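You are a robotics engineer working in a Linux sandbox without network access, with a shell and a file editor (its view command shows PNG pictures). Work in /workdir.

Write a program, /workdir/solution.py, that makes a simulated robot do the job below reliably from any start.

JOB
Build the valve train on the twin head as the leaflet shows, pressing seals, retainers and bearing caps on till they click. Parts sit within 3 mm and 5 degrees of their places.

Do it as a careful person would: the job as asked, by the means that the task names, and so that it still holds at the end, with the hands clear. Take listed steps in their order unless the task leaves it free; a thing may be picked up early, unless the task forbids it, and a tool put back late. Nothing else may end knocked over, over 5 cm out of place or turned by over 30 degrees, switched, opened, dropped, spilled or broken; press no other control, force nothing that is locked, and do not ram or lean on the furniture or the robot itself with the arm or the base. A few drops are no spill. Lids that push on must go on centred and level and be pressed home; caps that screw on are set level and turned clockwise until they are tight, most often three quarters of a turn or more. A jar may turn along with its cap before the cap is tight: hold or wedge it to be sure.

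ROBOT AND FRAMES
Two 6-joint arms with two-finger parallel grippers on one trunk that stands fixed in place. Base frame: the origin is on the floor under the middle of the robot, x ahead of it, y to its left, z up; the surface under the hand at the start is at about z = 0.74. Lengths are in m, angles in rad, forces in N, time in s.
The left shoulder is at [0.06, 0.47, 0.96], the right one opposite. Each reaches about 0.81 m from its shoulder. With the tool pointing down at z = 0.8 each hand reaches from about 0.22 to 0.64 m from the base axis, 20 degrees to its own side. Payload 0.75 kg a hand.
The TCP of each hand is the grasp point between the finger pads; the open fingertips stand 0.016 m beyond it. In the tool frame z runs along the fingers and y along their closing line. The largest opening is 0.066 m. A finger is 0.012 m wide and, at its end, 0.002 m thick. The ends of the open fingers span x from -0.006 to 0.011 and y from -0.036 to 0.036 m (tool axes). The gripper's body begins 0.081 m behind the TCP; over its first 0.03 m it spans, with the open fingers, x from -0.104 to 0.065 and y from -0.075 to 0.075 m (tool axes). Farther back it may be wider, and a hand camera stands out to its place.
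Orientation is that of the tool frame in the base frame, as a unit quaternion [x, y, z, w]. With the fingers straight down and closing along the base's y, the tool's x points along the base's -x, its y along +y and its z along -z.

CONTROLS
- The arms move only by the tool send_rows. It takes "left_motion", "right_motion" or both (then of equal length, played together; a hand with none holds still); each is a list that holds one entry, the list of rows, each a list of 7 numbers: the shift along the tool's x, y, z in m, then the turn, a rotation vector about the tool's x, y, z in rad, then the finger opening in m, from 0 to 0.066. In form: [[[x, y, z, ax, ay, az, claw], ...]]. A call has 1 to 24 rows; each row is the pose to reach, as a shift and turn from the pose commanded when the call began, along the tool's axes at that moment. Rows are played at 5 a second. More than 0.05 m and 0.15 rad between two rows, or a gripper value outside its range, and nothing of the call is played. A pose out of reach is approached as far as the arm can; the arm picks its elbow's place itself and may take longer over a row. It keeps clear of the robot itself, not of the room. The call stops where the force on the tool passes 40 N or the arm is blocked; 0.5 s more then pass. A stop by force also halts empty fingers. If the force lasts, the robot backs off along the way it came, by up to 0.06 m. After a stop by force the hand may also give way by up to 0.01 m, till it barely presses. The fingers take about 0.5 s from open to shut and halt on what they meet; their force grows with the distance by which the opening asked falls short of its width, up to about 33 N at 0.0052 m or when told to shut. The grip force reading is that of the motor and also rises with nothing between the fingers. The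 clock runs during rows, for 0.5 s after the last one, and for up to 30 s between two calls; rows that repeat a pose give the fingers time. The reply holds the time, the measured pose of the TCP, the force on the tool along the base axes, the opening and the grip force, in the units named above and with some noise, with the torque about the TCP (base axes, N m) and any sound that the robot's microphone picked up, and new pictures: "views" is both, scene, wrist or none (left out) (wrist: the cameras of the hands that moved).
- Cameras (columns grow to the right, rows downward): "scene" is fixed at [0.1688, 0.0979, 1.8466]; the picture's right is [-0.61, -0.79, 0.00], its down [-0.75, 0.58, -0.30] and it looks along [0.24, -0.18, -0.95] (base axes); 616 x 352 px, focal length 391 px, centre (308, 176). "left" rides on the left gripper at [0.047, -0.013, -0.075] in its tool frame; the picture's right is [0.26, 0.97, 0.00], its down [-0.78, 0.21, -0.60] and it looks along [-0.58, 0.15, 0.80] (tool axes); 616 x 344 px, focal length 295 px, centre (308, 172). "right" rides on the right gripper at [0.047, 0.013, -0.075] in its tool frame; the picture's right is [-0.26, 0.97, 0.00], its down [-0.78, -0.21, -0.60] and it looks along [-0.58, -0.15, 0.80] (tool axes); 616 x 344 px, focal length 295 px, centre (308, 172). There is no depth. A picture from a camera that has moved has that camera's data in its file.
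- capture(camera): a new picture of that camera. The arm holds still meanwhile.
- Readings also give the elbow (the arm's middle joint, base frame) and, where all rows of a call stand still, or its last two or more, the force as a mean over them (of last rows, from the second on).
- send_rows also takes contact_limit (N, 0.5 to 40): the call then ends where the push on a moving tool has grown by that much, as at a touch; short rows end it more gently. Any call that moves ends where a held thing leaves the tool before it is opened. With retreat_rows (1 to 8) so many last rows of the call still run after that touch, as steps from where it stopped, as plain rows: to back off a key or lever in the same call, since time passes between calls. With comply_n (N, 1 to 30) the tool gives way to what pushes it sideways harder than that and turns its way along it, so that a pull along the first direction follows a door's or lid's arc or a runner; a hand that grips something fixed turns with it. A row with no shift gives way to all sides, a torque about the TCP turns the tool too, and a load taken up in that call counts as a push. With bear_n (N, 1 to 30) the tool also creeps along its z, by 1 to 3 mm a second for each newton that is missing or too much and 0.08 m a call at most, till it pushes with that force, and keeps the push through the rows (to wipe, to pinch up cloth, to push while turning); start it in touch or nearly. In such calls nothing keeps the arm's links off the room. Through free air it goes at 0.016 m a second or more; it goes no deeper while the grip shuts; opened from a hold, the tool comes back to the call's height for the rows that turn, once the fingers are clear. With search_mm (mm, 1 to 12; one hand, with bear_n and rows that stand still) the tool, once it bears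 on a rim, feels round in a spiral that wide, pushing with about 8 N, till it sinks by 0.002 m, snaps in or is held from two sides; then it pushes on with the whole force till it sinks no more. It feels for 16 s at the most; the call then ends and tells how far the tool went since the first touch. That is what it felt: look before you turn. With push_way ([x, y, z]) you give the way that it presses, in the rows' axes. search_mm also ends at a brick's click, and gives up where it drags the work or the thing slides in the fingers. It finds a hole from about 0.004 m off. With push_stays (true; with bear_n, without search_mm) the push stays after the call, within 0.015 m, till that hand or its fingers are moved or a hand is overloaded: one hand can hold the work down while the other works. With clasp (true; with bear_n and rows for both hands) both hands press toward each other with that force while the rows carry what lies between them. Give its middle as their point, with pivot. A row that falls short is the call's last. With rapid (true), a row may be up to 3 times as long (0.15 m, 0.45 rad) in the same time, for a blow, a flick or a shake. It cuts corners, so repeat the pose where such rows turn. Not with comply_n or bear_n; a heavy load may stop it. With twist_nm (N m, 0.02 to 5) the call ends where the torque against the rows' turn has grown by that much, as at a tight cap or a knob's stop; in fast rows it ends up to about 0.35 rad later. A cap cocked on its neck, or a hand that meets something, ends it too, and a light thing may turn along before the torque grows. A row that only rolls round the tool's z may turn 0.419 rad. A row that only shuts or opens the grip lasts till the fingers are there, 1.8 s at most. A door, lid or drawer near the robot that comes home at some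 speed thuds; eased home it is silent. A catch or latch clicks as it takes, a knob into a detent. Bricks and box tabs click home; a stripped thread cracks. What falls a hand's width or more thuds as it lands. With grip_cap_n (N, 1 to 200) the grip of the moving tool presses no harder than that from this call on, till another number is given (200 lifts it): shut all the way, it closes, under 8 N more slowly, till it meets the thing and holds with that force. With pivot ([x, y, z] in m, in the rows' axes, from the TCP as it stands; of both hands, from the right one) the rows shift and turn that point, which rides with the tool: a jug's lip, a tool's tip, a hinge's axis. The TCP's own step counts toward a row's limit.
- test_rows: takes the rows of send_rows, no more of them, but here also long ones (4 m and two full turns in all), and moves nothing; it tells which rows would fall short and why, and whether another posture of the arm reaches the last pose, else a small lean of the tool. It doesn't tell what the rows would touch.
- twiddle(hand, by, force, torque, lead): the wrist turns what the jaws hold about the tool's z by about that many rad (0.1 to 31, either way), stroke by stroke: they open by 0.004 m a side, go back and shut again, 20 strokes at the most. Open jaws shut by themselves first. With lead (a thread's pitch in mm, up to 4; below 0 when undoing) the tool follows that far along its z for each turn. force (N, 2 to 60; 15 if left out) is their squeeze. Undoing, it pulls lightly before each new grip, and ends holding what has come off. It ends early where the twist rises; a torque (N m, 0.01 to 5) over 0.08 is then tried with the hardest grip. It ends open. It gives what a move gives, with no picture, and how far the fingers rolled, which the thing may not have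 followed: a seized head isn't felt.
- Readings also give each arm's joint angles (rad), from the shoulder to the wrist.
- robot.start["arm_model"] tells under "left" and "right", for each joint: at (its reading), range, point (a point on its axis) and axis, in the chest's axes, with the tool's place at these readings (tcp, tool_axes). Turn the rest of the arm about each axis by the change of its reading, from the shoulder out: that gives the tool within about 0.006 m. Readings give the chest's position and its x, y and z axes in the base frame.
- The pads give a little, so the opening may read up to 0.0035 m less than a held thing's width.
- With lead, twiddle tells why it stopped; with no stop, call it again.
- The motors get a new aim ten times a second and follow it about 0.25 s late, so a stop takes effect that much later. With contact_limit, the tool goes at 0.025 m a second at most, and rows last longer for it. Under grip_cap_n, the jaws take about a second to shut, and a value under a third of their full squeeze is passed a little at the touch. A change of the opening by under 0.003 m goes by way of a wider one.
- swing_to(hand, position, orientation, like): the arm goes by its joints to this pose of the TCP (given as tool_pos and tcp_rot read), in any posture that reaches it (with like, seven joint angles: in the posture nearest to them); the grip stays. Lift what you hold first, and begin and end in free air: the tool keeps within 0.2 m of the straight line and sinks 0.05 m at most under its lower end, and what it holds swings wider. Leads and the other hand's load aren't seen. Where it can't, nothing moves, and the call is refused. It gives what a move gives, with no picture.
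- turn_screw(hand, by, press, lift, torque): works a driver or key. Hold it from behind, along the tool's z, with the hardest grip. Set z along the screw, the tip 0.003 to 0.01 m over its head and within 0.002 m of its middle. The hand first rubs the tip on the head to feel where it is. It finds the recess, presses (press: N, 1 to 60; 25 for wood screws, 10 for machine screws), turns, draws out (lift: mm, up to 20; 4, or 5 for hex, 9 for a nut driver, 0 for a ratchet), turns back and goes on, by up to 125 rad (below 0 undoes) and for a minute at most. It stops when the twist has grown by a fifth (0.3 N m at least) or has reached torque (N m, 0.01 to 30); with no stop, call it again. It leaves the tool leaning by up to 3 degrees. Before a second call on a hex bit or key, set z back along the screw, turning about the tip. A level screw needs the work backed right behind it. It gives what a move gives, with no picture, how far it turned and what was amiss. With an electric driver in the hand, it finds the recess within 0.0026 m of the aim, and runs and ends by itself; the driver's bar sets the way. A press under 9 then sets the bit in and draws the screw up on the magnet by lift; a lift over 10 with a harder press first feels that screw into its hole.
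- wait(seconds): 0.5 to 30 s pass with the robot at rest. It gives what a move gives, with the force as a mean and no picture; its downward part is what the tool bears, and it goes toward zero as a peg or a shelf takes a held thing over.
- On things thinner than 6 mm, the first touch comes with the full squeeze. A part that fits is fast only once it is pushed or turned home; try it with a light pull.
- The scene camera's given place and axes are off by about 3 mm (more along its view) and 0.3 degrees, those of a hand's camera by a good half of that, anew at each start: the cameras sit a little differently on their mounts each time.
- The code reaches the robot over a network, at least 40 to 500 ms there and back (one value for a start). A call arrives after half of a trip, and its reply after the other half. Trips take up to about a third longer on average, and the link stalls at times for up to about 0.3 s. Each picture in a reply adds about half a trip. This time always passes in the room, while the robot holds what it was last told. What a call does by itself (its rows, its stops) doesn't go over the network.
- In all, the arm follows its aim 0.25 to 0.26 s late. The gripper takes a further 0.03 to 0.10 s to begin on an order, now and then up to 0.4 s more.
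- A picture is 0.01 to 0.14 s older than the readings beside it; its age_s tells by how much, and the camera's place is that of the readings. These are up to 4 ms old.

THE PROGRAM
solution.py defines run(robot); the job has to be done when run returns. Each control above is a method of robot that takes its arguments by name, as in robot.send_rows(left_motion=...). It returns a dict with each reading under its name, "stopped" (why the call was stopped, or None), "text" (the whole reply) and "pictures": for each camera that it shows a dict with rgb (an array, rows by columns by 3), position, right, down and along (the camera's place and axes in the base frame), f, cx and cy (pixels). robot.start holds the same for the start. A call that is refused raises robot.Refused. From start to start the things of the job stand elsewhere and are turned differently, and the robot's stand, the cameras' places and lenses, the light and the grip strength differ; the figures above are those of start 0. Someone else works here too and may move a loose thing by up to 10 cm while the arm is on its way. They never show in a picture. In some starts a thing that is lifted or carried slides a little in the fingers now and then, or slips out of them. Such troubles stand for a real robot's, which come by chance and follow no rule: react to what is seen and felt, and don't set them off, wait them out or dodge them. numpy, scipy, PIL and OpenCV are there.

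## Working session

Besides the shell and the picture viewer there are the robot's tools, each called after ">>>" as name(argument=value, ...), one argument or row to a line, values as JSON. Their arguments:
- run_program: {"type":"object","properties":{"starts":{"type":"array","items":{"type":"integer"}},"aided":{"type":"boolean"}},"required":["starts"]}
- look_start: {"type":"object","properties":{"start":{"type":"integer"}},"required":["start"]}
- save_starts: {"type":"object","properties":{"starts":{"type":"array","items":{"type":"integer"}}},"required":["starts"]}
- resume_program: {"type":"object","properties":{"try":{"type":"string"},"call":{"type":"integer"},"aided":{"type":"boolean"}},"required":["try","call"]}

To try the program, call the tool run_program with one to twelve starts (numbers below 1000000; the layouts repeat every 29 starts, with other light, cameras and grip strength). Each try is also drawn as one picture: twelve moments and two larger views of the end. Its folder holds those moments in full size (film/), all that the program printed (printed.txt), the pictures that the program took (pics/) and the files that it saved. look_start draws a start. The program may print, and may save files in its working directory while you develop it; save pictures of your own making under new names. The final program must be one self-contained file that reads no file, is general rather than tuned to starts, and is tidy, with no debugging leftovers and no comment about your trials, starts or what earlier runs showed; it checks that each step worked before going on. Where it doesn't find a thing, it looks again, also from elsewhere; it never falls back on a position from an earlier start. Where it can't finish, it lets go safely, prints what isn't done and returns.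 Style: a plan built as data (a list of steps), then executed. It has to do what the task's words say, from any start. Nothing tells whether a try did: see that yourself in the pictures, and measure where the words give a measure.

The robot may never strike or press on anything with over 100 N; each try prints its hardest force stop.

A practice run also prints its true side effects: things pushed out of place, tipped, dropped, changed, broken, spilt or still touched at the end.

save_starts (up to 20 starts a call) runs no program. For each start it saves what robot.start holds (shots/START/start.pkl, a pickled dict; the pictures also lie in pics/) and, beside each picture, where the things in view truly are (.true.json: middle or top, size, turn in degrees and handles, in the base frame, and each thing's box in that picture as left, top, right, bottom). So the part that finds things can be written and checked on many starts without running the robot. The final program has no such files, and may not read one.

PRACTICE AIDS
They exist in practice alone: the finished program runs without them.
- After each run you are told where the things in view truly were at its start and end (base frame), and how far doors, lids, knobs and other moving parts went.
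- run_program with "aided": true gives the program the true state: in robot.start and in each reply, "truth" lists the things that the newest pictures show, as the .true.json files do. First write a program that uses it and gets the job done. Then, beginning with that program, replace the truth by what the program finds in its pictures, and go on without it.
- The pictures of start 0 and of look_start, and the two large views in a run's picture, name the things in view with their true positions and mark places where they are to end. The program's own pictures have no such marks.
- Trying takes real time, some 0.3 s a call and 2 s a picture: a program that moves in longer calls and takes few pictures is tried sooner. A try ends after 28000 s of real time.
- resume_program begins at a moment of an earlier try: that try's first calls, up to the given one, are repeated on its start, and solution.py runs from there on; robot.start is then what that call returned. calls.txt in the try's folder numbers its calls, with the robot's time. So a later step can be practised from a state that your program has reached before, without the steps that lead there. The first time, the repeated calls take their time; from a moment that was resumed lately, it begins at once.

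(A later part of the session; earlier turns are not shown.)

```bash
cd /workdir; cat src/g_world.py src/h_find.py
```

```text
# ---------------------------------------------------------------- what is known of the table

def stand_shape():
    """The robot's own stand."""
    shape = Shape()
    shape.box(-200, 176, -700, 700, 0, 100)
    return shape


def top_at(x, y, bodies):
    """The height of the table, or of the highest block of the level bodies on it, at these places."""
    height = np.full(np.shape(x), TABLE)
    for shape, pose in bodies:
        c, s = pose.r[:2, 0]
        u, v = c * (x - pose.p[0]) + s * (y - pose.p[1]), c * (y - pose.p[1]) - s * (x - pose.p[0])
        for low, high in shape.boxes:
            inside = (u > low[0]) & (u < high[0]) & (v > low[1]) & (v < high[1])
            height = np.where(inside, np.maximum(height, pose.p[2] + high[2]), height)
    return height


class World:
    def __init__(self):
        self.head = self.table = None
        self.fixtures = []
        self.keep_out = [(stand_shape(), level(0, 0, TABLE))]
        self.parts = []
        self.seated = []
        self.dropped = set()
        self.phantoms = []
        self.failed_grips = []

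    def loose(self, kind):
        return [part for part in self.parts if part.kind is kind]

    def belief(self, part):
        """A part's score, lowered where the eye has been deceived before and among the many edges of the head."""
        deceived = sum(kind is part.kind and norm(place - part.middle) < 0.012 for kind, place in self.phantoms)
        on_head = not part.kind.large and self.floor(*part.middle[:2]) > TABLE + 8 * MM
        return part.score * 0.6 ** deceived * (0.8 if on_head else 1)

    def free_seats(self, kind):
        return [seat for seat in kind.seats if (kind, seat) not in self.seated]

    def seat_under(self, part):
        """The free seat in or just over which a part has lodged, if it has."""
        for seat in self.free_seats(part.kind) if part.kind in self.dropped else ():
            off = part.like(self.head @ seat).step_from(self.head @ seat)
            if norm(off[:2]) < 6 * MM and -4 * MM < off[2] < 25 * MM and norm(off[3:]) < 20 * DEG:
                return seat
        return None

    def book_seated(self, part, seat):
        self.parts.remove(part)
        self.seated.append((part.kind, seat))

    def assembly(self):
        """The head and what has been seated on it, in the head's frame."""
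        return [(HEAD, Pose())] + [(kind.shape, seat) for kind, seat in self.seated]

    def fixed(self):
        return self.fixtures + [(shape, self.head @ seat) for shape, seat in self.assembly() if self.head]

    def bodies(self, without=None):
        return self.fixed() + [(part.kind.shape, part.pose) for part in self.parts if part is not without]

    def obstacles(self, without=None):
        return self.keep_out + self.bodies(without)

    def floor(self, x, y):
        """The height on which something would come to lie at these places."""
        return top_at(x, y, self.fixed())

    def free_spots(self, part, away_from=None):
        """Spots spread over the mat where the part has room, the middle ones first, each with the headings that fit."""
        kind, bodies = part.kind, self.obstacles(without=part)
        grid = np.array([(x, y) for x in np.arange(0.25, 0.6, 0.015) for y in np.arange(-0.45, 0.46, 0.015)])
        along = np.linspace(-1, 1, 9) * max(kind.size[0] - kind.size[1], 0) / 2
        radius = max(kind.size[1], kind.size[2] * kind.round) / 2
        room = []
        for heading in HEADINGS[:8] if along.any() else HEADINGS[:1]:
            spine = grid[:, None] + along[:, None] * (math.cos(heading), math.sin(heading))
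            points = np.concatenate([spine, np.full(spine.shape[:2] + (1,), TABLE + 3 * MM)], 2)
            inside = np.minimum(spine - self.table[0], self.table[1] - spine).min((1, 2))
            room.append(np.minimum(clearance(points, radius, bodies), inside - radius - 0.03))
        room = np.resize(room, (len(HEADINGS), len(grid))).T
        worth = np.minimum(room.max(1), 0.03) - 0.02 * abs(grid[:, 1])
        shunned = 0.14 + kind.size[0] / 2 if away_from else 0.04 * (part.lean < UPRIGHT)
        worth[(room.max(1) < 12 * MM) | (np.linalg.norm(grid - (away_from or part).middle[:2], axis=1) < shunned)] = -1
        spots = []
        while len(spots) < 24 and worth.max() > -1:
            i = worth.argmax()
            spots.append((*grid[i], HEADINGS[room[i] >= 12 * MM]))
            worth[np.linalg.norm(grid - grid[i], axis=1) < 0.09] = -1
        return spots


# ---------------------------------------------------------------- finding loose things

WHOLE_TABLE = ((0.16, -0.68), (0.80, 0.68))
BACK_OF_TABLE = ((0.50, -0.60), (1.0, 0.45))
OWN_COLOURS = (rubber, coil, black)


class Overview:
    """Views laid together as seen from above: a thing's colour, and the run of edges, at the height of its rim."""

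    def __init__(self, looks, views, world, area, highest):
        self.looks, self.cell = looks, max(looks.size.max() / 95, 1.4 * MM)
        x, y = np.meshgrid(*(np.arange(low, high, self.cell) for low, high in zip(*area)), indexing="ij")
        floor = world.floor(x, y)
        self.free = (floor <= highest) & (top_at(x, y, world.keep_out) == TABLE)
        self.points = np.dstack([x, y, np.where(self.free, floor, TABLE) + looks.rim + (looks is CAMSHAFT) * 23 * MM])
        sums = np.zeros(x.shape + (4,), np.float32)
        for view in views:
            coarse = self.points[2::5, 2::5]
            seen = view.shows(coarse, 0) & (np.linalg.norm(coarse - view.pose.p, axis=2) < 0.5)
            seen[seen] = ~hidden(coarse[seen], view.pose.p, [(HEAD, world.head)], -2 * MM)
            if seen.sum() > 3:
                window = tuple(slice(5 * index.min(), 5 * index.max() + 5) for index in np.nonzero(seen))
                mask = np.pad(seen, (0, 1)).repeat(5, 0).repeat(5, 1)[:len(x), :x.shape[1]]
                sums[window] += self.evidence(view, self.points[window], mask[window])
        sums /= sums[..., 3:] + 0.01
        self.colour, self.edges = sums[..., 0], cv2.GaussianBlur(sums[..., 1:3], (0, 0), 1.0)

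    def evidence(self, view, points, mask):
        """Weighted layers: colour, the two parts of the edges' doubled angle, and the weight itself."""
        pixels, distance = view.project(points), np.linalg.norm(points - view.pose.p, axis=2)
        scale = view.f / np.median(distance[mask])
        image = view.sample(pixels, self.looks.edges, scale).reshape(mask.shape + (-1,))
        gy, gx = (cv2.Scharr(image, cv2.CV_32F, dx, 1 - dx).reshape(image.shape) / 32 for dx in (1, 0))
        strength = (gx * gx + gy * gy).mean(2) + 9
        layers = [view.sample(pixels, self.looks.colour, scale), (gx * gx - gy * gy).mean(2) / strength,
                  (2 * gx * gy).mean(2) / strength, np.ones(mask.shape)]
        return np.dstack(layers) * (mask * view.open_at(pixels) * (0.3 / distance) ** 4)[..., None]

    def outline_match(self, heading):
        """How well the edges follow the thing's rim if it stands at each cell."""
        points, tangents = self.looks.shape.outline(9 * EZ)
        keep = (abs(points[:, 2] - self.looks.rim) < 1.5 * MM + (self.looks is CAMSHAFT) * 6 * MM) & (abs(tangents[:, 2]) < 0.7)
        cells = np.rint(points[keep] @ about_z(heading).T / self.cell).astype(int)[:, :2]
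        doubled = 2 * (np.arctan2(tangents[keep, 1], tangents[keep, 0]) + heading)
        half, match = abs(cells).max(), 0
        for layer, part in enumerate((np.cos(doubled), np.sin(doubled))):
            kernel = np.zeros((2 * half + 1,) * 2, np.float32)
            np.add.at(kernel, tuple((cells + half).T), -part / len(cells))
            match = match + cv2.filter2D(self.edges[..., layer], -1, kernel, borderType=cv2.BORDER_CONSTANT)
        return match

    def colour_match(self, heading):
        """How well the colour has the thing's pattern if it stands at each cell."""
        reach = self.looks.size[:2] / 2 + abs(self.looks.middle[:2]) + 6 * MM
        steps = np.arange(-int(norm(reach) / self.cell), int(norm(reach) / self.cell) + 1) * self.cell
        points = np.dstack(np.meshgrid(steps, steps, -0.03, indexing="ij")) @ about_z(heading)
        near = (abs(points[..., :2]) < reach).all(2)
        own, other = (shape.front(points[near], 9 * EZ) for shape in self.looks.skin)
        kernel = np.zeros(near.shape, np.float32)
        kernel[near] = np.where(own > other, 1 / (own > other).sum(), -1 / (own <= other).sum())
        return cv2.filter2D(self.colour, -1, kernel, borderType=cv2.BORDER_CONSTANT)

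    def peaks(self, response, least, count):
        response, found = response * self.free, []
        while len(found) < count and response.max() > least:
            i, j = np.unravel_index(response.argmax(), response.shape)
            found.append((i, j))
            cv2.circle(response, (int(j), int(i)), int(min(0.7 * self.looks.size[1], 0.03) / self.cell), -1, -1)
        return found

    def seeds(self, count):
        """The likeliest places of the thing, each with its heading."""
        looks = self.looks
        if looks.round:
            blur = looks.size[0] / 4 / self.cell
            colour = cv2.GaussianBlur(self.colour, (0, 0), blur)
            rims = [] if looks is SPRING else self.peaks(self.outline_match(0) * (0.15 + ramp(colour, 0, 0.4)), 0.1, count)
            spots = self.peaks(colour - cv2.GaussianBlur(self.colour, (0, 0), 2.5 * blur), 0.07, count)
            return [(self.points[a], 0) for a in rims + [a for a in spots if all(math.dist(a, b) > 1.3 * blur for b in rims)]]
        best, headings = np.zeros(self.colour.shape), np.zeros(self.colour.shape)
        for heading in np.arange(0, 2 * math.pi / len(looks.spins), 3.5 * self.cell / looks.size.max()):
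            match = self.outline_match(heading) + self.colour_match(heading)
            headings[match > best] = heading
            best = np.maximum(best, match)
        return [(self.points[cell], headings[cell]) for cell in self.peaks(best, 0.25, count)]


def corners_of(looks, steps=2):
    return np.array(list(itertools.product(*np.linspace(*looks.shape.bounds, steps).T)))


def likeness(looks, view, pose):
    """How well the view has the thing's colour where the pose puts it, and the shift that would suit better."""
    middle = pose(looks.middle)
    scale, outline = view.scale(middle), view.project(pose(corners_of(looks)))
    low, high = np.clip([outline.min(0) - 2 * MM * scale, outline.max(0) + 2 * MM * scale], 0, view.rgb.shape[1::-1])
    pixels = np.dstack(np.meshgrid(*np.linspace(low, high, 60 if looks.large else 26).T))
    seen = view.sample(pixels, looks.colour, scale)
    shown = view.open_at(pixels)
    pixels, seen = pixels[shown], seen[shown]
    behind = pose.inv(view.pose.p + view.ray(pixels) * (view.f / scale + norm(looks.size)))
    own, other = (shape.front(behind, pose.inv(view.pose.p)) for shape in looks.skin)
    expected = own > other
    if expected.sum() < 4 or seen.sum() < 1:
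        return 0.0, np.zeros(3)
    stray = seen[~expected].sum() if looks.colour in OWN_COLOURS else 0
    shift = np.diff(view.at_height([pixels[expected].mean(0), seen @ pixels / seen.sum()], middle[2]), axis=0)[0]
    return seen[expected].sum() / (expected.sum() + stray), shift


def fit_thing(looks, view, guess, prior, reaches, blockers=(), pivot=None):
    """Fits a thing's edges, turning it about its middle or another point of its own."""
    pivot = Pose(looks.middle if pivot is None else pivot)
    fit = fit_edges(view, [(looks.shape, pivot.inv)], guess @ pivot, prior, reaches, blockers, looks.edges)
    fit.pose = fit.pose @ pivot.inv
    return fit


def reaches_for(view, pose, distance):
    """Ever narrower searches (px) for edges that may be so far off."""
    first = np.clip(distance * view.scale(pose.p), 2, 14)
    return np.rint(np.geomspace(first, 2, 2 + int(first > 5) + int(first > 9))).astype(int)


def best_fit(fits):
    """The fit that explains most; the first one unless another is clearly better."""
    return max(fits, key=lambda fit: fit.share + 0.04 * (fit is fits[0]))


def fit_closely(kind, view, guesses, prior, distance, blockers=(), pivot=None):
    """The best fit to a close view that starts from one of the guesses, turning about the part's middle or a pivot."""
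    def best(looks, starts):
        return best_fit([fit_thing(looks, view, start, prior, reaches_for(view, start, distance), blockers,
                                   None if pivot is None else start.inv(pivot)) for start in starts])

    fit = best(kind, guesses)
    if kind.alike:
        fit = best(kind.detail, [fit.pose @ other for other in kind.alike])
    fit.pose = Part(kind, fit.pose).like(guesses[0])
    return fit


def fit_head(view, world, guess, seat, distance, blockers):
    """Where the head stands in a close view of a seat, by its edges and those of what sits firmly on it."""
    loose = (SPRING.shape, CAMSHAFT.shape)
    shapes = [(shape, seat.inv @ pose) for shape, pose in world.assembly() if shape not in loose]
    blockers = blockers + [(shape, guess @ pose) for shape, pose in world.assembly() if shape in loose]
    starts = [guess @ seat @ Pose(shift) for shift in around(distance, EX, EY)]
    fit = best_fit([fit_edges(view, shapes, start, spread(1.5, 0.4), reaches_for(view, start, distance), blockers)
                    for start in starts])
    note("head", fit.share, fit.count, fit.pose.step_from(starts[0]) / U6)
    mark(view, shapes, fit.pose, blockers)
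    return fit.pose @ seat.inv if fit.share > 0.3 else guess


def around(distance, *axes):
    """No shift and, if a single fit can't be trusted to reach so far, shifts each way along the axes."""
    return [np.zeros(3)] + [side * distance * axis for axis in axes for side in (1, -1) if distance > 3 * MM]


def shows_seated(view, world, kind, seat):
    """Whether a close view shows a part of this kind right down in the seat."""
    head = fit_head(view, world, world.head, seat, 4 * MM, [(kind.shape, world.head @ seat)])
    guesses = [(head @ seat).shifted(height * MM * EZ) for height in (0, 6, 12)]
    blockers = [(shape, head @ pose) for shape, pose in world.assembly()]
    fit = fit_closely(kind, view, guesses, spread(1, 2, 1, 2), 3 * MM, blockers)
    ends = np.outer((-0.45, 0.45), kind.size * (EX if kind.large else EZ)) + kind.middle
    off = fit.pose(ends) - guesses[0](ends)
    note("confirm", fit.share, fit.count, likeness(kind, view, fit.pose)[0], off / MM)
    mark(view, kind, fit.pose, blockers)
    return fit.share > 0.33 and fit.count > 25 and abs(off).max() < 4 * MM


def merit(view, looks, pose, blockers):
    """How much of a thing a view shows, and how finely."""
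    points = pose(looks.middle + 0.8 * (corners_of(looks, 3) - looks.middle))
    shown = view.shows(points, 3)
    shown[shown] = ~hidden(points[shown], view.pose.p, blockers, -3 * MM)
    return shown.mean() ** 3 / norm(pose.p - view.pose.p) if shown.mean() > 0.45 else 0


def postures(looks, world, spot, heading):
    """Ways in which a thing may rest near a spot: its pose, how far (degrees) it may be tilted further, how usual it is."""
    x, y = spot[:2]
    floor = float(world.floor(x, y))
    if looks is CAMSHAFT:
        return [(Pose((x, y, TABLE + z * MM), about_z(heading + flip) @ about_y(lean * DEG)), 1, 1)
                for z, lean in ((30, 0), (16, -3)) for flip in (0, math.pi)]
    ways = [(resting(looks, x, y, heading, 0, floor), 0.7, 1)]
    if looks.large:
        return ways
    floors = world.floor(x + 0.65 * looks.size[0] * np.cos(HEADINGS), y + 0.65 * looks.size[0] * np.sin(HEADINGS))
    if np.ptp(floors) > 3 * MM and looks.round:
        downhill = np.angle(np.exp(1j * HEADINGS[floors < floors.mean()]).sum())
        leans = (18, 36, 65, -65) if looks is SPRING else (18, 36)
        ways += [(resting(looks, x, y, downhill, lean * DEG, floors.min()), 6, 0.95) for lean in leans]
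    usual = 1 if looks in (SEAL, SPRING) else 0.9 if looks in world.dropped else 0.6
    headings = HEADINGS[:8] if looks is SPRING else HEADINGS[::2] if looks.round else (heading, heading + math.pi)
    ways += [(resting(looks, x, y, way, math.pi / 2, floor), 3, usual) for way in headings if usual > 0.6]
    return ways + [(resting(looks, x, y, heading, math.pi, floor), 0.7, usual)] * (looks is not SPRING)


def suits_ground(view, pose):
    """Whether a camshaft's height goes with what shows beside it: the bare mat, or the rest that holds it up."""
    beside = np.array(list(itertools.product(range(-80, 81, 8), (-17, 17), (6,)))) * MM
    pixels = view.project(level(*pose.p[:2], TABLE, pose.yaw)(beside))
    bare = view.sample(pixels, bare_mat, 0)[view.open_at(pixels)]
    return (bare.sum() > 0.3 * len(bare)) == (pose.p[2] < TABLE + 23 * MM)


def credit(looks, view, fit):
    """How surely a fit shows the thing. Bare metal mirrors the mat and looks like much else: its whole outline must show."""
    colour = likeness(looks, view, fit.pose)[0] * (0.4 if looks is CAMSHAFT and not suits_ground(view, fit.pose) else 1)
    edges = fit.evenness if looks in (RETAINER, TAPPET, CAP) else fit.share * {SEAL: 1.25, CAMSHAFT: 1.6}.get(looks, 1)
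    return edges * min(colour / 0.7 if looks.colour is metal else colour, 1) ** 0.5 * min(fit.count / 12, 1)


def try_posture(looks, views, pose, play, blockers):
    """Fits a posture to each view by itself, the best view last. Returns how well it fits, and the pose."""
    score = total = 0
    for view, weight in views[::-1]:
        fitted = pose
        for _ in range(2 * (looks.round and looks.colour in OWN_COLOURS)):
            fitted = fitted.shifted(np.clip(likeness(looks, view, fitted)[1], -5 * MM, 5 * MM))
        prior = spread(4, play, 3 if looks.large else 12, 0.8 + play / 5)
        fit = fit_thing(looks, view, fitted, prior, reaches_for(view, pose, max(looks.size) ** 0.5 / 45), blockers)
        score += weight * credit(looks, view, fit)
        total += weight
    return score / total, fit.pose


def likeliest(parts):
    return max(parts, key=lambda part: part.score)


def identify(looks, views, world, ways, without=None):
    """The thing in the likeliest of some postures at one spot, with a score from 0 to 1."""
    first = ways[0][0]
    spot = first(looks.middle)
    blockers = [body for body in world.bodies(without) if body[0].distance(body[1].inv(spot[None]))[0] < 0.08]
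    views = sorted(((view, merit(view, looks, first, blockers)) for view in views), key=lambda pair: -pair[1])
    views = [pair for pair in views[:2] if pair[1] > 0.4 * views[0][1]]
    if not views:
        return Part(looks, first, 0)
    tried = []
    for pose, play, usual in ways:
        score, pose = try_posture(looks, views, pose, play, blockers)
        tried.append(Part(looks, pose, score * usual))
        if tried[0].score > 0.8:
            break
    best = likeliest(tried)
    if looks.round and 0.2 < best.score < 0.8:
        score, pose = try_posture(looks, views, best.pose, 12, blockers)
        best = likeliest([best, Part(looks, pose, score * 0.8 * ways[tried.index(best)][2])])
    if looks is SPRING and best.lean > math.pi / 2:
        best.pose = best.pose @ END_FOR_END
    return best


def collides(part, bodies):
    """Whether a part would stand in one of the bodies."""
    core = part.pose(part.kind.middle + 0.45 * (corners_of(part.kind, 3) - part.kind.middle))
    return any((shape.distance(pose.inv(core)) < -1.5 * MM).mean() > 0.15 for shape, pose in bodies)


def find_table(views, world):
    """The table's two corners: how far the mat's colour reaches from the head, within the arms' range."""
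    x, y = np.meshgrid(np.arange(0.1, 0.7, 5 * MM), np.arange(-0.6, 0.6, 5 * MM), indexing="ij")
    points = np.dstack([x, y, np.full(x.shape, TABLE)])
    shown = np.array([view.shows(points) for view in views]) & (top_at(x, y, world.obstacles()) == TABLE)
    bare = shown * [view.sample(view.project(points), bare_mat, 0) for view in views]
    limits = []
    for places, middle, others in ((x[:, 0], world.head.p[0], (0, 2)), (y[0], world.head.p[1], (0, 1))):
        beyond = np.r_[places[[0, -1]], places[bare.sum(others) <= 0.2 * shown.sum(others)]]
        limits.append((beyond[beyond < middle].max(), beyond[beyond > middle].min()))
    return np.transpose(limits)


def find_leaflet(views, world):
    """The room that the leaflet takes up, if it shows."""
    seeds = Overview(LEAFLET, views, world, BACK_OF_TABLE, TABLE + 8 * MM).seeds(1)
    return [(LEAFLET.shape, level(x, y, TABLE, wrap(2 * heading) / 2)) for (x, y, _), heading in seeds]


def find(looks, views, world, count, area=WHOLE_TABLE, without=None):
    """Up to so many things of one kind that the views show and the world doesn't know, the likeliest first."""
    fallen = looks in world.dropped
    seeds = Overview(looks, views, world, area, TABLE + (0.2 if fallen else 8 * MM)).seeds(2 * count + 4)
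    spots = [postures(looks, world, *seed) for seed in seeds]
    for seat in world.free_seats(looks) if fallen else ():
        if (area[0] < (world.head @ seat).p[:2]).all() and ((world.head @ seat).p[:2] < area[1]).all():
            spots.append([((world.head @ seat).shifted(height * MM * EZ), 3, 0.9) for height in (0, 6, 12, 18)])
    found, bodies = [], world.obstacles(without)
    for part in sorted((identify(looks, views, world, ways, without) for ways in spots), key=world.belief, reverse=True):
        others = [(looks.shape, other.pose) for other in found]
        if part.score > 0.15 and not collides(part, others + bodies * (world.seat_under(part) is None)):
            found.append(part)
    return found[:count]
```

```bash
cd /workdir; cat src/i_place.py src/k_plan.py
```

```text
# ---------------------------------------------------------------- getting about, and looking

# Places of the left tool (x, y, z, azimuth, tilt) from which its camera covers its half of the table.
SURVEY = ((0.50, 0.30, 0.95, -15, -25), (0.50, 0.40, 0.95, 30, -12), (0.45, 0.55, 0.95, -105, -25),
          (0.58, 0.45, 1.00, -90, -33), (0.25, 0.55, 0.95, -105, -25), (0.25, 0.45, 1.00, -75, -37),
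          (0.25, 0.25, 1.00, -105, -25), (0.40, 0.25, 0.98, -75, 0), (0.50, 0.20, 0.98, -90, 0),
          (0.45, 0.20, 0.98, -120, -12), (0.50, 0.20, 0.98, -135, -12))
# How those places change from one survey to the next.
VARIANTS = ((0, 0, 0, 0, 0), (-0.02, 0.03, 0, 20, 6), (0, 0.02, 0, -20, 6), (-0.03, 0.05, 0.02, 35, 12))
PARKED = (0.40, 0.52, 1.0, 8, 0)
# Above everything that lies loose.
HEADROOM = TABLE + 65 * MM
# The kinds in the order in which they are looked for: the large and the coloured ones first.
SOUGHT = (HOUSING, CAMSHAFT, SPRING, SEAL, RETAINER, CAP, TAPPET)
SURE = 0.35


def mirrored(arm, x, y, z, azimuth, tilt):
    side = 1 if arm.hand == "left" else -1
    return Pose((x, side * y, z), leaning(side * azimuth * DEG, tilt * DEG))


def lifted(arm, q, height):
    """The posture q with the tool raised to at least that height, and drawn in if the arm needs that."""
    pose, shoulder, raised = arm.pose_at(q), SHOULDERS[arm.hand], q.copy()
    if pose.p[2] < height:
        wrist = pose.p + (height - pose.p[2]) * EZ - WRIST * pose.r[:, 2] - shoulder
        wrist[:2] *= min(math.sqrt(max(0.59 ** 2 - wrist[2] ** 2, 0.1)) / norm(wrist[:2]), 1)
        raised[1:3] = within_limits(arm, Pose(shoulder + wrist + WRIST * pose.r[:, 2], pose.r))[1:3]
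        raised[4] = min(q[4] + (q - raised)[1:3].sum() * math.cos(q[3]), HIGHEST[4])
    return raised


def within_limits(arm, pose):
    return np.clip(arm.joints_for(pose), LOWEST, HIGHEST)


class Workplace:
    """The arms, and what they know of the table."""

    def __init__(self, robot):
        self.arms = [Arm(robot, hand) for hand in HANDS]
        self.world = World()
        self.surveys = 0

    def travel(self, arm, goal, load=None, without=None, look=False):
        """Goes to the goal by the lowest way that clears everything. load: points of what is held."""
        arm.anchor()
        bodies, end = self.world.obstacles(without), within_limits(arm, goal)
        points = both_fingers(max(arm.claw, arm.gap))[::3]
        points = points if load is None else np.vstack([points, load])
        ways = []
        for height in np.r_[0, np.arange(0.84, 1.07, 0.035)]:
            corners = [arm.q, lifted(arm, arm.q, height), lifted(arm, end, height), end]
            path = [q for a, b in zip(corners, corners[1:]) if norm(b - a) > 1e-3 for q in arm.sweep(a, b)] or [end]
            fine = [arm.q] + [a + (b - a) * s for a, b in zip([arm.q] + path, path) for s in (0.34, 0.67, 1)]
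            tools = [arm.pose_at(q) for q in fine]
            moved = np.array([tool(points) for tool in tools])
            room = np.minimum(np.minimum(clearance(moved, 0, bodies), body_room(arm, tools, bodies)),
                              moved[..., 2].min(1) - HEADROOM + 22 * MM)
            away = [np.linalg.norm(moved[:, 0, :2] - moved[i, 0, :2], axis=1) for i in (0, -1)]
            needed = np.minimum(np.minimum(room[0] + away[0] / 4, room[-1] + away[1] / 4) - 3 * MM, 22 * MM)
            ways.append(((room - needed).min(), path))
            if (room >= needed).all():
                break
        path = max(ways, key=lambda way: way[0])[1]
        note("travel", arm.hand, height, len(path), (room - needed).min() / MM)
        if arm.run(path, rest=int(look), look=look):
            raise Mishap("the arm was stopped on its way")

    def park(self, but=None):
        for arm in self.arms:
            if arm is not but and norm(arm.pose.p - mirrored(arm, *PARKED).p) > 0.05:
                self.travel(arm, mirrored(arm, *PARKED))

    def stand_clear(self):
        for _ in range(3):
            with suppress(Mishap):
                return self.park()

    def both_to(self, place, look=False):
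        for arm in self.arms:
            arm.anchor()
        paths = {arm: arm.sweep(arm.q, within_limits(arm, mirrored(arm, *place))) for arm in self.arms}
        play_together({arm: arm.aims_for(path) for arm, path in paths.items()}, 1, look)

    def survey(self):
        """Both hands look over the whole table, each time from other places."""
        if self.world.head:
            self.park()
        views = []
        for place in np.add(SURVEY, VARIANTS[self.surveys % len(VARIANTS)]):
            self.both_to(place, look=True)
            views += [arm.look() for arm in self.arms]
        self.both_to(PARKED)
        self.surveys += 1
        return views

    def get_bearings(self):
        """Finds the head, learns from it how the arms err, and finds all that lies about."""
        world, views, sightings = self.world, [], []
        while min(sum(s.arm is arm for s in sightings) for arm in self.arms) < 2:
            if self.surveys == len(VARIANTS):
                raise Mishap("the head is not to be seen")
            for view in self.survey():
                views.append(view)
                fit = find_head(view)
                sightings += [Sighting(view, fit)] if fit.share > 0.5 and fit.count > 150 else []
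        head = calibrate(self.arms, sightings)
        for view in views:
            view.pose = view.arm.pose_at(view.q) @ view.arm.mount
        world.head = labelled(head, views)
        note("head", len(sightings), world.head.p / MM, world.head.yaw / DEG)
        world.keep_out += find_leaflet(views, world)
        world.fixtures += [(BOARD.shape, level(*b.pose.p[:2], TABLE, b.pose.yaw)) for b in find(BOARD, views, world, 1)]
        world.table = find_table(views, world)
        note("table", world.table / MM)
        self.take_stock(views)
        cradled = [part for part in world.loose(CAMSHAFT) if part.pose.p[2] > TABLE + 23 * MM]
        for rest in cradled or find(REST, views, world, 1, world.table + np.outer((1, -1), (0.02, 0.02))):
            world.fixtures.append((REST.shape, level(*rest.pose.p[:2], TABLE, rest.pose.yaw)))

    def take_stock(self, views):
        """Finds anew all parts that are not yet seated."""
        world = self.world
        world.parts = []
        for kind in SOUGHT:
            count = len(world.free_seats(kind))
            world.parts += find(kind, views, world, count) if count else []
            note("stock", kind.name, *[brief(part) for part in world.loose(kind)])

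    def look_around(self, spot):
        """Close views of a spot, one after the other, from sides that differ as much as they can."""
        bodies, options = self.world.obstacles(), []
        for arm, tilt in itertools.product(self.arms, (-25, -5, 15)):
            sight = arm.mount((0, 0, 0.24))
            tools = [Pose(spot - r @ sight, r) for r in (leaning(heading, tilt * DEG) for heading in HEADINGS)]
            tools = [over_table(tool, OPEN, HEADROOM) for tool in tools]
            costs = reach_costs(arm, tools, OPEN, bodies, 0) + crowding(finger_room(tools, OPEN, bodies), 15 * MM, 30 * MM)
            costs += [0.03 * tilt + 5 * hidden(spot[None], tool(arm.mount.p), bodies, -15 * MM)[0] for tool in tools]
            options += [(cost, arm, tool) for cost, tool in zip(costs, tools) if cost < NO_WAY]
        used = []
        for _ in range(3 if options else 0):
            _, arm, tool = min(options, key=lambda o: o[0] + sum(3 * math.cos(o[2].yaw - yaw) for yaw in used))
            used.append(tool.yaw)
            self.park(but=arm)
            self.travel(arm, tool, look=True)
            yield arm.look()

    def spot(self, part, views, reach):
        """The part as the views show it, where it was or within reach of there."""
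        seen = identify(part.kind, views, self.world, [(part.pose, 0.7 + 5 * (part.lean > 4 * DEG), 1)], part)
        area = part.middle[:2] + np.outer((-1, 1), (1, 1)) * (reach + part.kind.size.max() / 2)
        seen = max([seen] + find(part.kind, views, self.world, 1, area, part), key=self.world.belief)
        note("spot", brief(part), "->", brief(seen))
        mark(views[-1], part.kind, seen.pose)
        return seen

    def check_seated(self, part, seat, views=()):
        """Books a part as seated if these views, or others from elsewhere, show it so. Returns whether they do."""
        spot = (self.world.head @ seat)(part.kind.middle)
        seated = any(shows_seated(view, self.world, part.kind, seat) for view in itertools.chain(views, self.look_around(spot)))
        if seated:
            self.world.book_seated(part, seat)
        return seated

    def check_lodged(self, kind):
        """Books those parts without a catch that have come to lie rightly in a seat."""
        for part in self.world.loose(kind):
            seat = self.world.seat_under(part)
            if seat and not kind.click:
                self.check_seated(part, seat)

    def seek(self, part):
        """Looks from several sides for a part that is not where it was, and forgets it if it doesn't show."""
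        views = []
        for view in self.look_around(part.middle):
            views.append(view)
            seen = self.spot(part, views, 0.13)
            if self.world.belief(seen) > (0.6, 0.5, SURE)[len(views) - 1]:
                part.pose, part.score = seen.pose, seen.score
                return
        self.world.phantoms.append((part.kind, part.middle))
        self.world.parts.remove(part)

    def look_closer(self, kind):
        for part in self.world.loose(kind):
            self.seek(part)

    def look_everywhere(self, kind):
        """Takes stock anew, mistrusting what has been taken for this kind so far."""
        self.world.phantoms += [(kind, part.middle) for part in self.world.loose(kind)]
        self.take_stock(self.survey())


# ---------------------------------------------------------------- the plan

Step = namedtuple("Step", "kind words")
PLAN = [Step(SEAL, "press the four stem seals on, green side up, till they click"),
        Step(SPRING, "set the four valve springs over the stems"),
        Step(RETAINER, "press the four spring retainers on till they click"),
        Step(HOUSING, "set the cam housing on its dowels"),
        Step(TAPPET, "put the four tappets in, closed side up"),
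        Step(CAMSHAFT, "lay the camshaft in, its sprocket at the label's end"),
        Step(CAP, "press the two bearing caps on till they click")]


def install(place, kind):
    """Fills all seats of a kind, looking again and trying again where need be."""
    world, searches = place.world, [place.look_closer, place.look_everywhere] * len(VARIANTS)
    for _ in range(20 + 6 * len(kind.seats)):
        if not world.free_seats(kind):
            return
        try:
            move = Planner(place.arms, world).next_move(kind) if world.loose(kind) else None
            if move:
                note("==", move.part.kind.name, move.arm.hand, "cost", move.cost, "tilt", move.grip.tilt / DEG, brief(move.part), "to", move.seat.p / MM if move.seat else move.target.p * 100)
                carry_out(place, move)
            elif searches:
                searches.pop(0)(kind)
                place.check_lodged(kind)
            else:
                break
        except Mishap as mishap:
            print(f"{kind.name}: {mishap}")
            note("MISHAP", mishap)
    if world.free_seats(kind):
        raise Mishap(f"{len(world.free_seats(kind))} of {len(kind.seats)} seats for a {kind.name} are still empty")


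def carry_out(place, move):
    try:
        Carry(place, move).do()
    except Astray as mishap:
        print(f"{move.part.kind.name}: {mishap}")
        note("ASTRAY", mishap)
        place.seek(move.part)
        place.check_lodged(move.part.kind)


def run(robot):
    place, steps = Workplace(robot), list(PLAN)
    try:
        place.get_bearings()
        while steps:
            install(place, steps[0].kind)
            print("Done:", steps.pop(0).words)
    except Mishap as mishap:
        print("Giving up:", mishap)
        for step in steps:
            print("Not done:", step.words)
    place.stand_clear()
```

```bash
cd /workdir; cat src/j_carry.py
```

```text
# ---------------------------------------------------------------- carrying one part

def in_axes(weight, r):
    """A weight matrix given in the axes r, in base axes."""
    both = np.kron(np.eye(2), r)
    return both @ weight @ both.T


def tilt_of(tool):
    return -math.asin(tool.r[2, 0])


class Carry:
    """One move in the doing: takes the part, then seats it or sets it down."""

    STEP = 4.5 * MM

    def __init__(self, place, move):
        self.place, self.world, self.move = place, place.world, move
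        self.arm, self.part, self.grip, self.kind = move.arm, move.part, move.grip, move.part.kind
        self.head = self.world.head
        self.held = None
        turns = (0.4, 0.4, 0.15) if self.kind.large else (1, 1, 2 if self.kind.round else 0.6)
        self.slack = np.r_[SLACK[:3], np.array(turns) * DEG]

    def do(self):
        self.place.park(but=self.arm)
        if not self.approach():
            return
        try:
            self.take()
            if self.move.seat:
                self.seat()
            else:
                self.set_down(self.move.target)
        except Mishap:
            self.withdraw()
            raise
        if self.move.seat:
            self.confirm()

    # ---- picking up

    @property
    def grasp(self):
        return self.grip.grasp(self.part.pose)

    def approach(self):
        """Looks at the part from close above. Returns whether the move still suits the way it lies."""
        arm, part, source = self.arm, self.part, self.move.source
        part.pose, arm.claw = source, OPEN
        hover = (self.grasp @ Pose((8 * MM, 0, -45 * MM))).shifted((0.08 if self.kind.large else 0.02) * EZ)
        self.place.travel(arm, hover, look=True)
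        seen = self.place.spot(part, [arm.look()], 0.02)
        if seen.score < SURE:
            self.fail_grip("it is not where it was seen")
        part.pose, part.score = seen.like(source), seen.score
        change = part.pose.step_from(source)
        note("change", change / U6)
        if norm(change[:3]) > 15 * MM or norm(change[3:]) > 15 * DEG:
            return False
        for other in self.world.parts:
            if other is not part and norm(other.middle - part.middle) < 0.07 and norm(change[:2]) < 6 * MM:
                other.pose = other.pose.shifted(change[:3] * (1, 1, 0))
        return finger_room([self.grasp], self.grip.opening, self.world.obstacles(without=part))[0] > -2 * MM

    def take(self):
        arm, part, kind, grip = self.arm, self.part, self.kind, self.grip
        top = part.pose(corners_of(kind))[:, 2].max()
        rise = np.clip(top + 4 * MM - self.grasp(lowest_tip(self.grasp))[2], 8 * MM, 22 * MM)
        arm.claw = grip.opening
        arm.run(arm.straight(self.grasp.shifted(rise * EZ)), rest=1, look=True)
        view, play = arm.look(), 0.7 + 3 * (part.lean > 4 * DEG)
        fit = fit_closely(kind, view, [part.pose], spread(2, play, 2, 0.8), 3 * MM, self.world.bodies(without=part))
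        note("mouth", fit.share, fit.count, likeness(kind, view, fit.pose)[0], fit.pose.step_from(part.pose) / U6)
        mark(view, kind, fit.pose)
        if fit.share < 0.25:
            self.fail_grip("it has gone from between the fingers")
        part.pose = fit.pose
        goal = self.grasp
        arm.run(arm.straight(goal.shifted(2.5 * MM * EZ), step=8 * MM))
        if arm.settle(goal, PAD) > 3 * MM:
            self.fail_grip("the fingers met something on their way down")
        note("at", arm.miss(goal, PAD) / MM, arm.force)
        arm.grip(0)
        note("shut", arm.gap / MM, arm.miss(goal, PAD) / MM)
        if not self.gripping:
            self.world.phantoms.append((kind, part.middle))
            self.fail_grip("the fingers did not close on it")
        held, pad = arm.pose.inv @ part.pose, grip.tool(PAD)
        across = held.r @ about_z(grip.azimuth) @ EY
        self.held = held.nudged(np.r_[0, -held(pad)[1], 0, turn_of(turn_between(across, EY))], held(pad))
        self.rise()

    def fail_grip(self, why):
        self.world.failed_grips.append(self.grasp)
        raise Astray(why)

    @property
    def gripping(self):
        return self.arm.claw == 0 and abs(self.arm.gap - self.grip.width + 1 * MM) < 3 * MM

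    def check_grip(self):
        if not self.gripping:
            raise Astray("it has slipped out of the fingers")

    @property
    def load(self):
        return self.held(corners_of(self.kind, 3))

    def rise(self):
        """Goes straight up till the fingers, and what they hold, are clear of what stands below."""
        arm = self.arm
        points = arm.pose(self.load if self.held and self.gripping else lowest_tip(arm.pose)[None])
        tops = [pose(np.array(shape.bounds))[:, 2].max() for shape, pose in self.world.bodies(without=self.part)
                if shape.distance(pose.inv(points)).min() < 0.03]
        tops += [] if self.held else [self.part.pose(corners_of(self.kind))[:, 2].max() - 10 * MM]
        height = max(max(tops, default=0) + 15 * MM, HEADROOM) - points[:, 2].min()
        arm.run(arm.straight(arm.pose.shifted(max(height, 10 * MM) * EZ), step=15 * MM))

    def carry_to(self, tool):
        self.check_grip()
        try:
            self.place.travel(self.arm, tool, self.load, self.part, look=True)
        finally:
            self.check_grip()

    def withdraw(self):
        """After a mishap: puts back what is still held, and takes the open hand out of the way."""
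        arm = self.arm
        for _ in range(2):
            if self.held and self.gripping:
                with suppress(Mishap):
                    self.rise()
                    return self.set_down(self.move.source)
        if self.held:
            self.world.dropped.add(self.kind)
            x, y, _ = (arm.pose @ self.held)(self.kind.middle)
            self.part.pose = resting(self.kind, x, y, (arm.pose @ self.held).yaw, 0, float(self.world.floor(x, y)))
        self.held = None
        arm.grip(max(self.grip.parting, arm.gap + 4 * MM))
        self.rise()
        arm.grip(OPEN)

    # ---- putting down

    def sight_part(self, view, distance):
        """Sees how the part sits in the fingers, where it may have slid or turned."""
        tool = self.arm.pose
        sigma = np.r_[np.array([3, 0.5, 3]) * MM, np.array([1, 6, 1]) * DEG]
        prior, guess = in_axes(np.diag(sigma ** -2.0), tool.r), tool @ self.held
        slips = [np.r_[shift, 0, 0, 0] for shift in around(1.5 * distance, tool.r[:, 0], tool.r[:, 2])]
        slips += [np.r_[0, 0, 0, angle * DEG * tool.r[:, 1]] for angle in (-5, 5, -11, 11, -19, 19, -28, 28)]
        guesses = [guess.nudged(slip, tool(PAD)) for slip in slips]
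        fit = fit_closely(self.kind, view, guesses, prior, distance, pivot=tool(PAD))
        note("hold", fit.share, fit.count, (tool.inv @ fit.pose @ guess.inv @ tool @ Pose(PAD)).step_from(Pose(PAD)) / U6)
        mark(view, self.kind, fit.pose)
        if fit.share > 0.25:
            self.held = tool.inv @ fit.pose
        return fit.share > 0.25

    def tool_to_rest(self, target):
        """The tool's pose that brings the part down at the target, turned rightly if the arm can do that."""
        tool = target @ self.held.inv
        if strain(self.arm, tool) == NO_WAY or not -48 * DEG < tilt_of(tool) < 55 * DEG:
            tool = target @ self.grip.tool
            tool = tool.shifted((target(corners_of(self.kind))[:, 2].min() - tool(self.load)[:, 2].min()) * EZ)
        return over_table(tool, self.grip.opening)

    def set_down(self, target):
        arm, kind = self.arm, self.kind
        self.carry_to(self.tool_to_rest(target).shifted(0.06 * EZ))
        self.sight_part(arm.look(), 4 * MM)
        goal = self.tool_to_rest(target)
        arm.run(arm.straight(goal.shifted(6 * MM * EZ)))
        self.check_grip()
        arm.run(arm.straight(goal.shifted(-2 * MM * EZ), step=3 * MM))
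        note("set", -arm.miss(goal, PAD) / MM, arm.force)
        self.part.pose = target
        if not kind.large:
            lean = round(self.part.lean / (math.pi / 2)) * math.pi / 2
            heading = math.atan2(target.r[1, 2], target.r[0, 2]) if lean == math.pi / 2 else target.yaw
            x, y, _ = self.part.middle
            self.part.pose = resting(kind, x, y, heading, lean, float(self.world.floor(x, y)))
        self.let_go(self.grip.opening)
        self.rise()

    def let_go(self, opening):
        self.arm.ease()
        self.held = None
        self.arm.grip(opening)

    # ---- seating

    @property
    def target(self):
        """Where the part belongs, by the latest sight of the head."""
        return self.head @ self.world.head.inv @ self.move.target

    def tool_for(self, height):
        return (self.target @ self.held.inv).shifted(height * EZ)

    @property
    def height(self):
        return (self.arm.pose @ self.held).p[2] - self.target.p[2]

    @property
    def offside(self):
        """How far the part's foot is beside its seat, at whichever end is worse."""
        half = np.zeros(3) if self.kind.round else 0.4 * self.kind.size * (1, 1, 0)
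        return np.linalg.norm(self.arm.miss(self.tool_for(0), self.held([half, -half]))[:, :2], axis=1).max()

    @property
    def lowest(self):
        """The height down to which the fingers can take the part."""
        tool = self.tool_for(0)
        return max(self.kind.floor + 0.5 * MM - tool(lowest_tip(tool))[2] + self.target.p[2], -1.5 * MM)

    @property
    def is_in(self):
        return self.height < self.kind.home or (self.kind.click and self.arm.clicked)

    def sight(self, distance):
        """Sees the part in the fingers, and where the head stands as this arm, in this posture, reckons."""
        arm, view = self.arm, self.arm.look()
        self.check_grip()
        if not self.sight_part(view, distance):
            raise Mishap("it is not clear how it sits in the fingers")
        self.head = fit_head(view, self.world, self.head, self.move.seat, distance, [(self.kind.shape, arm.pose @ self.held)])
        tool = self.tool_for(max(self.lowest, 0))
        if (not -12 * DEG < tilt_of(tool) < max(self.grip.tilt, 25 * DEG) + 10 * DEG or strain(arm, tool) == NO_WAY
                or self.lowest > self.kind.home - 1 * MM):
            raise Mishap("it has shifted too far in the fingers")

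    def centre(self, height):
        """Brings the part's foot exactly over its seat, sinking no lower than the height."""
        for _ in range(4):
            note("centre", self.height / MM, -self.arm.miss(self.tool_for(0), self.held.p)[:2] / MM, self.offside / MM)
            if self.offside > 0.6 * MM:
                self.arm.steer(self.tool_for(max(self.height - 0.5 * MM, height)), self.held.p, self.slack * (1, 1, 2, 1, 1, 1))

    def lower(self, end):
        """Lowers the part step by step to a height over its seat, or till something holds it up or turns it aside."""
        arm, stalls, unloaded = self.arm, 0, math.inf
        while self.height > end + 0.8 * MM and stalls < 2 and not (self.kind.click and arm.clicked):
            before, step = self.height, min(self.height - end, self.STEP)
            stopped = arm.steer(self.tool_for(before - step), self.held.p, self.slack)
            note("lower", (before - step) / MM, -arm.miss(self.tool_for(0), self.held.p) / MM, arm.force)
            self.check_grip()
            stalls = stalls + 1 if before - self.height < 0.4 * step else 0
            unloaded = min(unloaded, max(arm.force[2], 2))
            if stopped or arm.force[2] > unloaded + 9 or self.offside > 5 * MM:
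                break

    def feel_round(self, width):
        """Lets the arm feel for the fit. Returns whether the part sank, and takes the seat to be where it did."""
        arm, before = self.arm, self.height
        arm.play([], rest=4, bear_n=8, search_mm=width, push_way=(arm.pose.r.T @ -EZ).tolist())
        note("felt", -arm.miss(self.tool_for(0), self.held.p) / MM, arm.force)
        self.check_grip()
        sank = before - self.height > 1.8 * MM and self.offside < (width + 3) * MM
        if sank:
            self.held = arm.pose.inv @ self.target.shifted(self.height * EZ)
        return sank

    def insert(self, width):
        """From above the seat: takes aim and goes down as far as the fingers can. Returns whether the part is in."""
        arm, kind = self.arm, self.kind
        self.sight(4 * MM)
        arm.run(arm.straight(self.tool_for(kind.entry + 8 * MM)), rest=1, look=True)
        self.sight(2 * MM)
        if kind.entry - kind.gate > 5 * MM:
            self.centre(kind.entry + 3 * MM)
            self.lower(kind.gate + 7 * MM)
            if self.height > kind.gate + 10 * MM:
                return False
            self.sight(2 * MM)
        self.centre(kind.gate + 3 * MM)
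        self.lower(self.lowest)
        for _ in range(2):
            if self.is_in or self.offside > 5 * MM or not self.feel_round(width):
                break
            self.lower(self.lowest)
        return self.is_in and self.offside < 5 * MM

    def press(self, point):
        """Presses harder bit by bit till the part clicks."""
        arm = self.arm
        for _ in range(7):
            if arm.clicked or arm.force[2] > 26 or arm.push(point, 2.5 * MM):
                break
            note("press", arm.pose(point)[2] / MM - self.target.p[2] / MM, arm.force)

    def press_on_top(self):
        """Presses a part that has been let go with the fingertips on its top."""
        arm, top = self.arm, self.target(self.kind.shape.bounds[1] * EZ)
        tip = lowest_tip(arm.pose)
        touch = arm.pose.shifted(top - arm.pose(tip))
        arm.run(arm.straight(arm.pose.shifted((top[2] + 14 * MM - arm.pose(tip)[2]) * EZ)))
        arm.claw = min(0.55 * self.grip.width, 16 * MM)
        arm.run(arm.straight(touch.shifted(11 * MM * EZ)), rest=2)
        for height in (7, 3, -1):
            arm.steer(touch.shifted(height * MM * EZ), tip)
        self.press(tip)
        arm.ease()
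        arm.run(arm.straight(arm.pose.shifted(6 * MM * EZ)))

    def seat(self):
        arm, kind = self.arm, self.kind
        for width in (3, 4):
            self.carry_to(self.tool_for(kind.entry + 22 * MM))
            arm.clicked = False
            if self.insert(width):
                break
            arm.ease()
            self.rise()
        else:
            self.world.failed_grips.append(self.tool_for(0))
            raise Mishap("it does not go into its seat")
        if kind.click and self.lowest <= 0:
            self.press(self.held.p)
        self.part.pose = self.target
        self.let_go(self.grip.parting)
        for _ in range(2):
            if kind.click and not arm.clicked:
                self.press_on_top()
        self.rise()

    def confirm(self):
        """Books the part as seated if it has clicked and not come off since or, if it has no catch, shows in its seat."""
        arm, kind, seat = self.arm, self.kind, self.move.seat
        arm.claw = OPEN
        if kind.click and arm.clicked:
            self.world.book_seated(self.part, seat)
        elif kind.click or not self.place.check_seated(self.part, seat, [] if kind.large else [arm.look(anew=True)]):
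            self.world.dropped.add(kind)
            raise Astray("it is not home in its seat")
```

```bash
cd /workdir; ls dev; cat dev/t_plan.py; cat dev/sv.py; cat dev/nt.sh; cat dev/exp7.py
```

```text
an1.py
an2.py
an3.py
an4.py
an5.py
an6.py
an7.py
an8.py
an9.py
ba0.py
body.txt
crop.py
ed.py
err0.py
exp1.py
exp2.py
exp3.py
exp4.py
exp5.py
exp6.py
exp7.py
finger.py
finger2.py
finger3.py
fric.py
fric2.py
geo.py
headobs.pkl
jq.py
jq2.py
jq3.py
kin.py
layouts.py
lf.py
m_body.py
m_head.py
m_head2.py
m_housing.py
m_seal.py
m_small.py
m_spring.py
m_spring2.py
mk_view.py
mont.py
nt.sh
pic.py
sc.py
st.py
stops.py
survey.py
survey2.py
sv.py
t1.py
t10.py
t2.py
t3.py
t4.py
t5.py
t6.py
t7.py
t8.py
t9.py
t_leaf.py
t_p2.py
t_ph.py
t_ph2.py
t_plan.py
t_seek.py
tr.py
x2.py
x3.py
xlib.py
zoom.py
exec(open('/workdir/dev/sv.py').read())
from multiprocessing import Pool
KINDS=SOUGHT
def one(run):
    V,h,T,A=survey_of(run); W=world_of(run,labelled(h,V),True); out=run[4:]+':'; t0=time.process_time()
    for kind,_ in PLAN:
        out+=' | '+kind.name.split()[-1][:4]
        for _ in range(12):
            seats=W.free_seats(kind); parts=W.loose(kind)
            if not seats or not parts: break
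            m=Planner(A,W).next_move(kind)
            if m is None: out+=' NONE'+str([brief(p) for p in parts]); W.parts=[p for p in W.parts if p not in parts]; W.seated+=[(kind,s) for s in seats]; break
            out+=f" {'' if m.seat else '>' if m.part.kind is kind else '*'+m.part.kind.name[-4:]+brief(m.part)}{'C'*m.grip.cramped}{m.arm.hand[0]}{m.grip.tilt/DEG:.0f}:{m.cost:.0f}"
            if m.seat: W.book_seated(m.part,m.seat)
            else:
                m.part.pose=m.target
                if m.part.lean>1:
                    z=m.target.r[:,2]; m.part.pose=resting(kind,*m.part.middle[:2],math.atan2(z[1],z[0]),math.pi/2)
    return out+f' [{time.process_time()-t0:.0f}s]'
with Pool(2) as P:
    for o in P.imap(one,[r for r in RUNS if len(sys.argv)<2 or r.split('start')[1] in sys.argv[1:]]): print(o)
exec(open('/workdir/dev/geo.py').read())
RUNS=sorted(r.split('/')[-1] for r in glob.glob('/workdir/runs/012_*')+glob.glob('/workdir/runs/008_*')+glob.glob('/workdir/runs/009_start19'))
def all_truth(L):
    T=[]
    for n,k,r in L:
        for t in r.get('truth') or []:
            if 'centre' in t and not any(t['name']==u['name'] and norm(np.subtract(t['centre'],u['centre']))<.004 for u in T): T.append(t)
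    return T
def survey_of(run):
    """calibrated survey views, head, truth (cached)"""
    import os
    L=replay(run); S=[r for n,k,r in L[1:] if 'left' in r['pictures'] and 'right' in r['pictures']][:7 if int(run[:3])<=12 else len(SURVEY)]
    R=Fake(run); R.quiet=True; arms=[Arm(R,h) for h in HANDS]; views=[]
    for r in S:
        for a in arms: a.read(r); views.append(a.look())
    fn=f'/workdir/v/cal_{run}.pkl'
    if not os.path.exists(fn):
        ss=[Sighting(v,f) for v in views for f in [find_head(v)] if f.share>.5 and f.count>150]
        h=calibrate(arms,ss); pickle.dump(([a.errors for a in arms],h.p,h.r),open(fn,'wb'))
    E,p,r=pickle.load(open(fn,'rb'))
    for a,e in zip(arms,E): a.errors=e
    for v in views: v.pose=v.arm.pose_at(v.q)@v.arm.mount
    n=[i for i,x in enumerate(L) if x[2] is S[-1]][0]
    return views,Pose(p,r),all_truth(L[:n+2]),arms
def world_of(run,h,parts=False):
    W=World(); W.head=h; W.table=np.array([[h.p[0]-.225,max(-.6,h.p[1]-.65)],[.695,min(.595,h.p[1]+.65)]])
    for n,p,r,s in pickle.load(open(f'/workdir/v/found_{run}.pkl','rb')):
        if n in('board','rest'): W.fixtures.append(((BOARD if n=='board' else REST).shape,Pose(p,r)))
        elif n=='leaflet': W.keep_out.append((LEAFLET.shape,Pose(p,r)))
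        elif parts: W.parts.append(Part([k for k in SOUGHT if k.name==n][0],Pose(p,r),s))
    return W
def closeups(run,A):
    for i,(n,kw,r) in enumerate(replay(run)):
        if len(r['pictures'])==1:
            a=A[HANDS.index(list(r['pictures'])[0])]; a.read(r); v=a.look(); v.n=i; v.reply=r; yield v
#!/bin/sh
# run from to [pattern]
awk -v a=$2 -v b=$3 '{n=substr($1,2)+0} n>=a && n<=b' /workdir/runs/$(echo $1 | sed 's/_/_start/')/notes.txt | grep -E "${4:-.}" | sed -E 's/ +/ /g; s/\[ /[/g; s/ [0-9]+s\]/]/' | cut -c1-${5:-170}

def run(robot):
    arm=Arm(robot,'right'); arm.claw=0
    def show(t):
        p=forward('right',arm.q).p
        print(t,(p/MM).round(0),arm.q[:5].round(3),arm.force,round(arm.gap/MM,1),(arm.reply.get('stopped') or '')[:60][11:],round(arm.reply['time'],1))
    arm.anchor(); show('anchored'); home=arm.pose; q0=arm.q.copy()
    def back():
        arm.anchor()
        arm.run(arm.straight(Pose(np.r_[home.p[:2],max(arm.pose.p[2],home.p[2]+.012)],home.r))); arm.anchor()
        arm.run(arm.straight(home.shifted(-2*MM*EZ),step=8*MM),rest=2); arm.anchor(); show('   back')
    def lift(name,aims,**o):
        arm.play(aims,**o); show(name); back()
    def up(h,step): return arm.straight(arm.pose.shifted(h*EZ),step=step)
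    for name,lead,drag,step in (('lead',.06,0,.015),('leadfast',.06,0,.04),('drag',0,.015,.02),('drag fast',0,.02,.04),('slow',0,0,.006)):
        here=arm.pose
        if drag:
            inward=unit((SHOULDERS['right']-here.p)*(0,1,0))
            poses=[here.shifted(inward*drag*s-3*MM*EZ) for s in (.5,1,1.5)]; poses+=[poses[-1].shifted(EZ*step*(i+1)) for i in range(int(.12/step))]
            aims=arm.aims_for([arm.joints_for(p) for p in poses])
        else: aims=arm.aims_for(up(.12,step))
        if lead:
            first=arm.aim+(0,-lead,.02,0,0,0); aims=[first]+[a+(0,-lead/2,0,0,0,0) for a in aims]
        lift(name,aims)
    p=forward('right',arm.joints_for(arm.pose.shifted(.1*EZ)))
    r=robot.swing_to(hand='right',position=p.p.tolist(),orientation=Rotation.from_matrix(p.r).as_quat().tolist(),like=list(arm.reply['right_joint angles'])); arm.read(r); arm.adrift=True; show('swing'); back()
    aim=arm.aims_for(up(.13,.2))[-1]; r=robot.send_rows(right_motion=arm.rows_for([aim,aim,aim]),rapid=True); arm.played(aim,r); show('rapid'); back()
```

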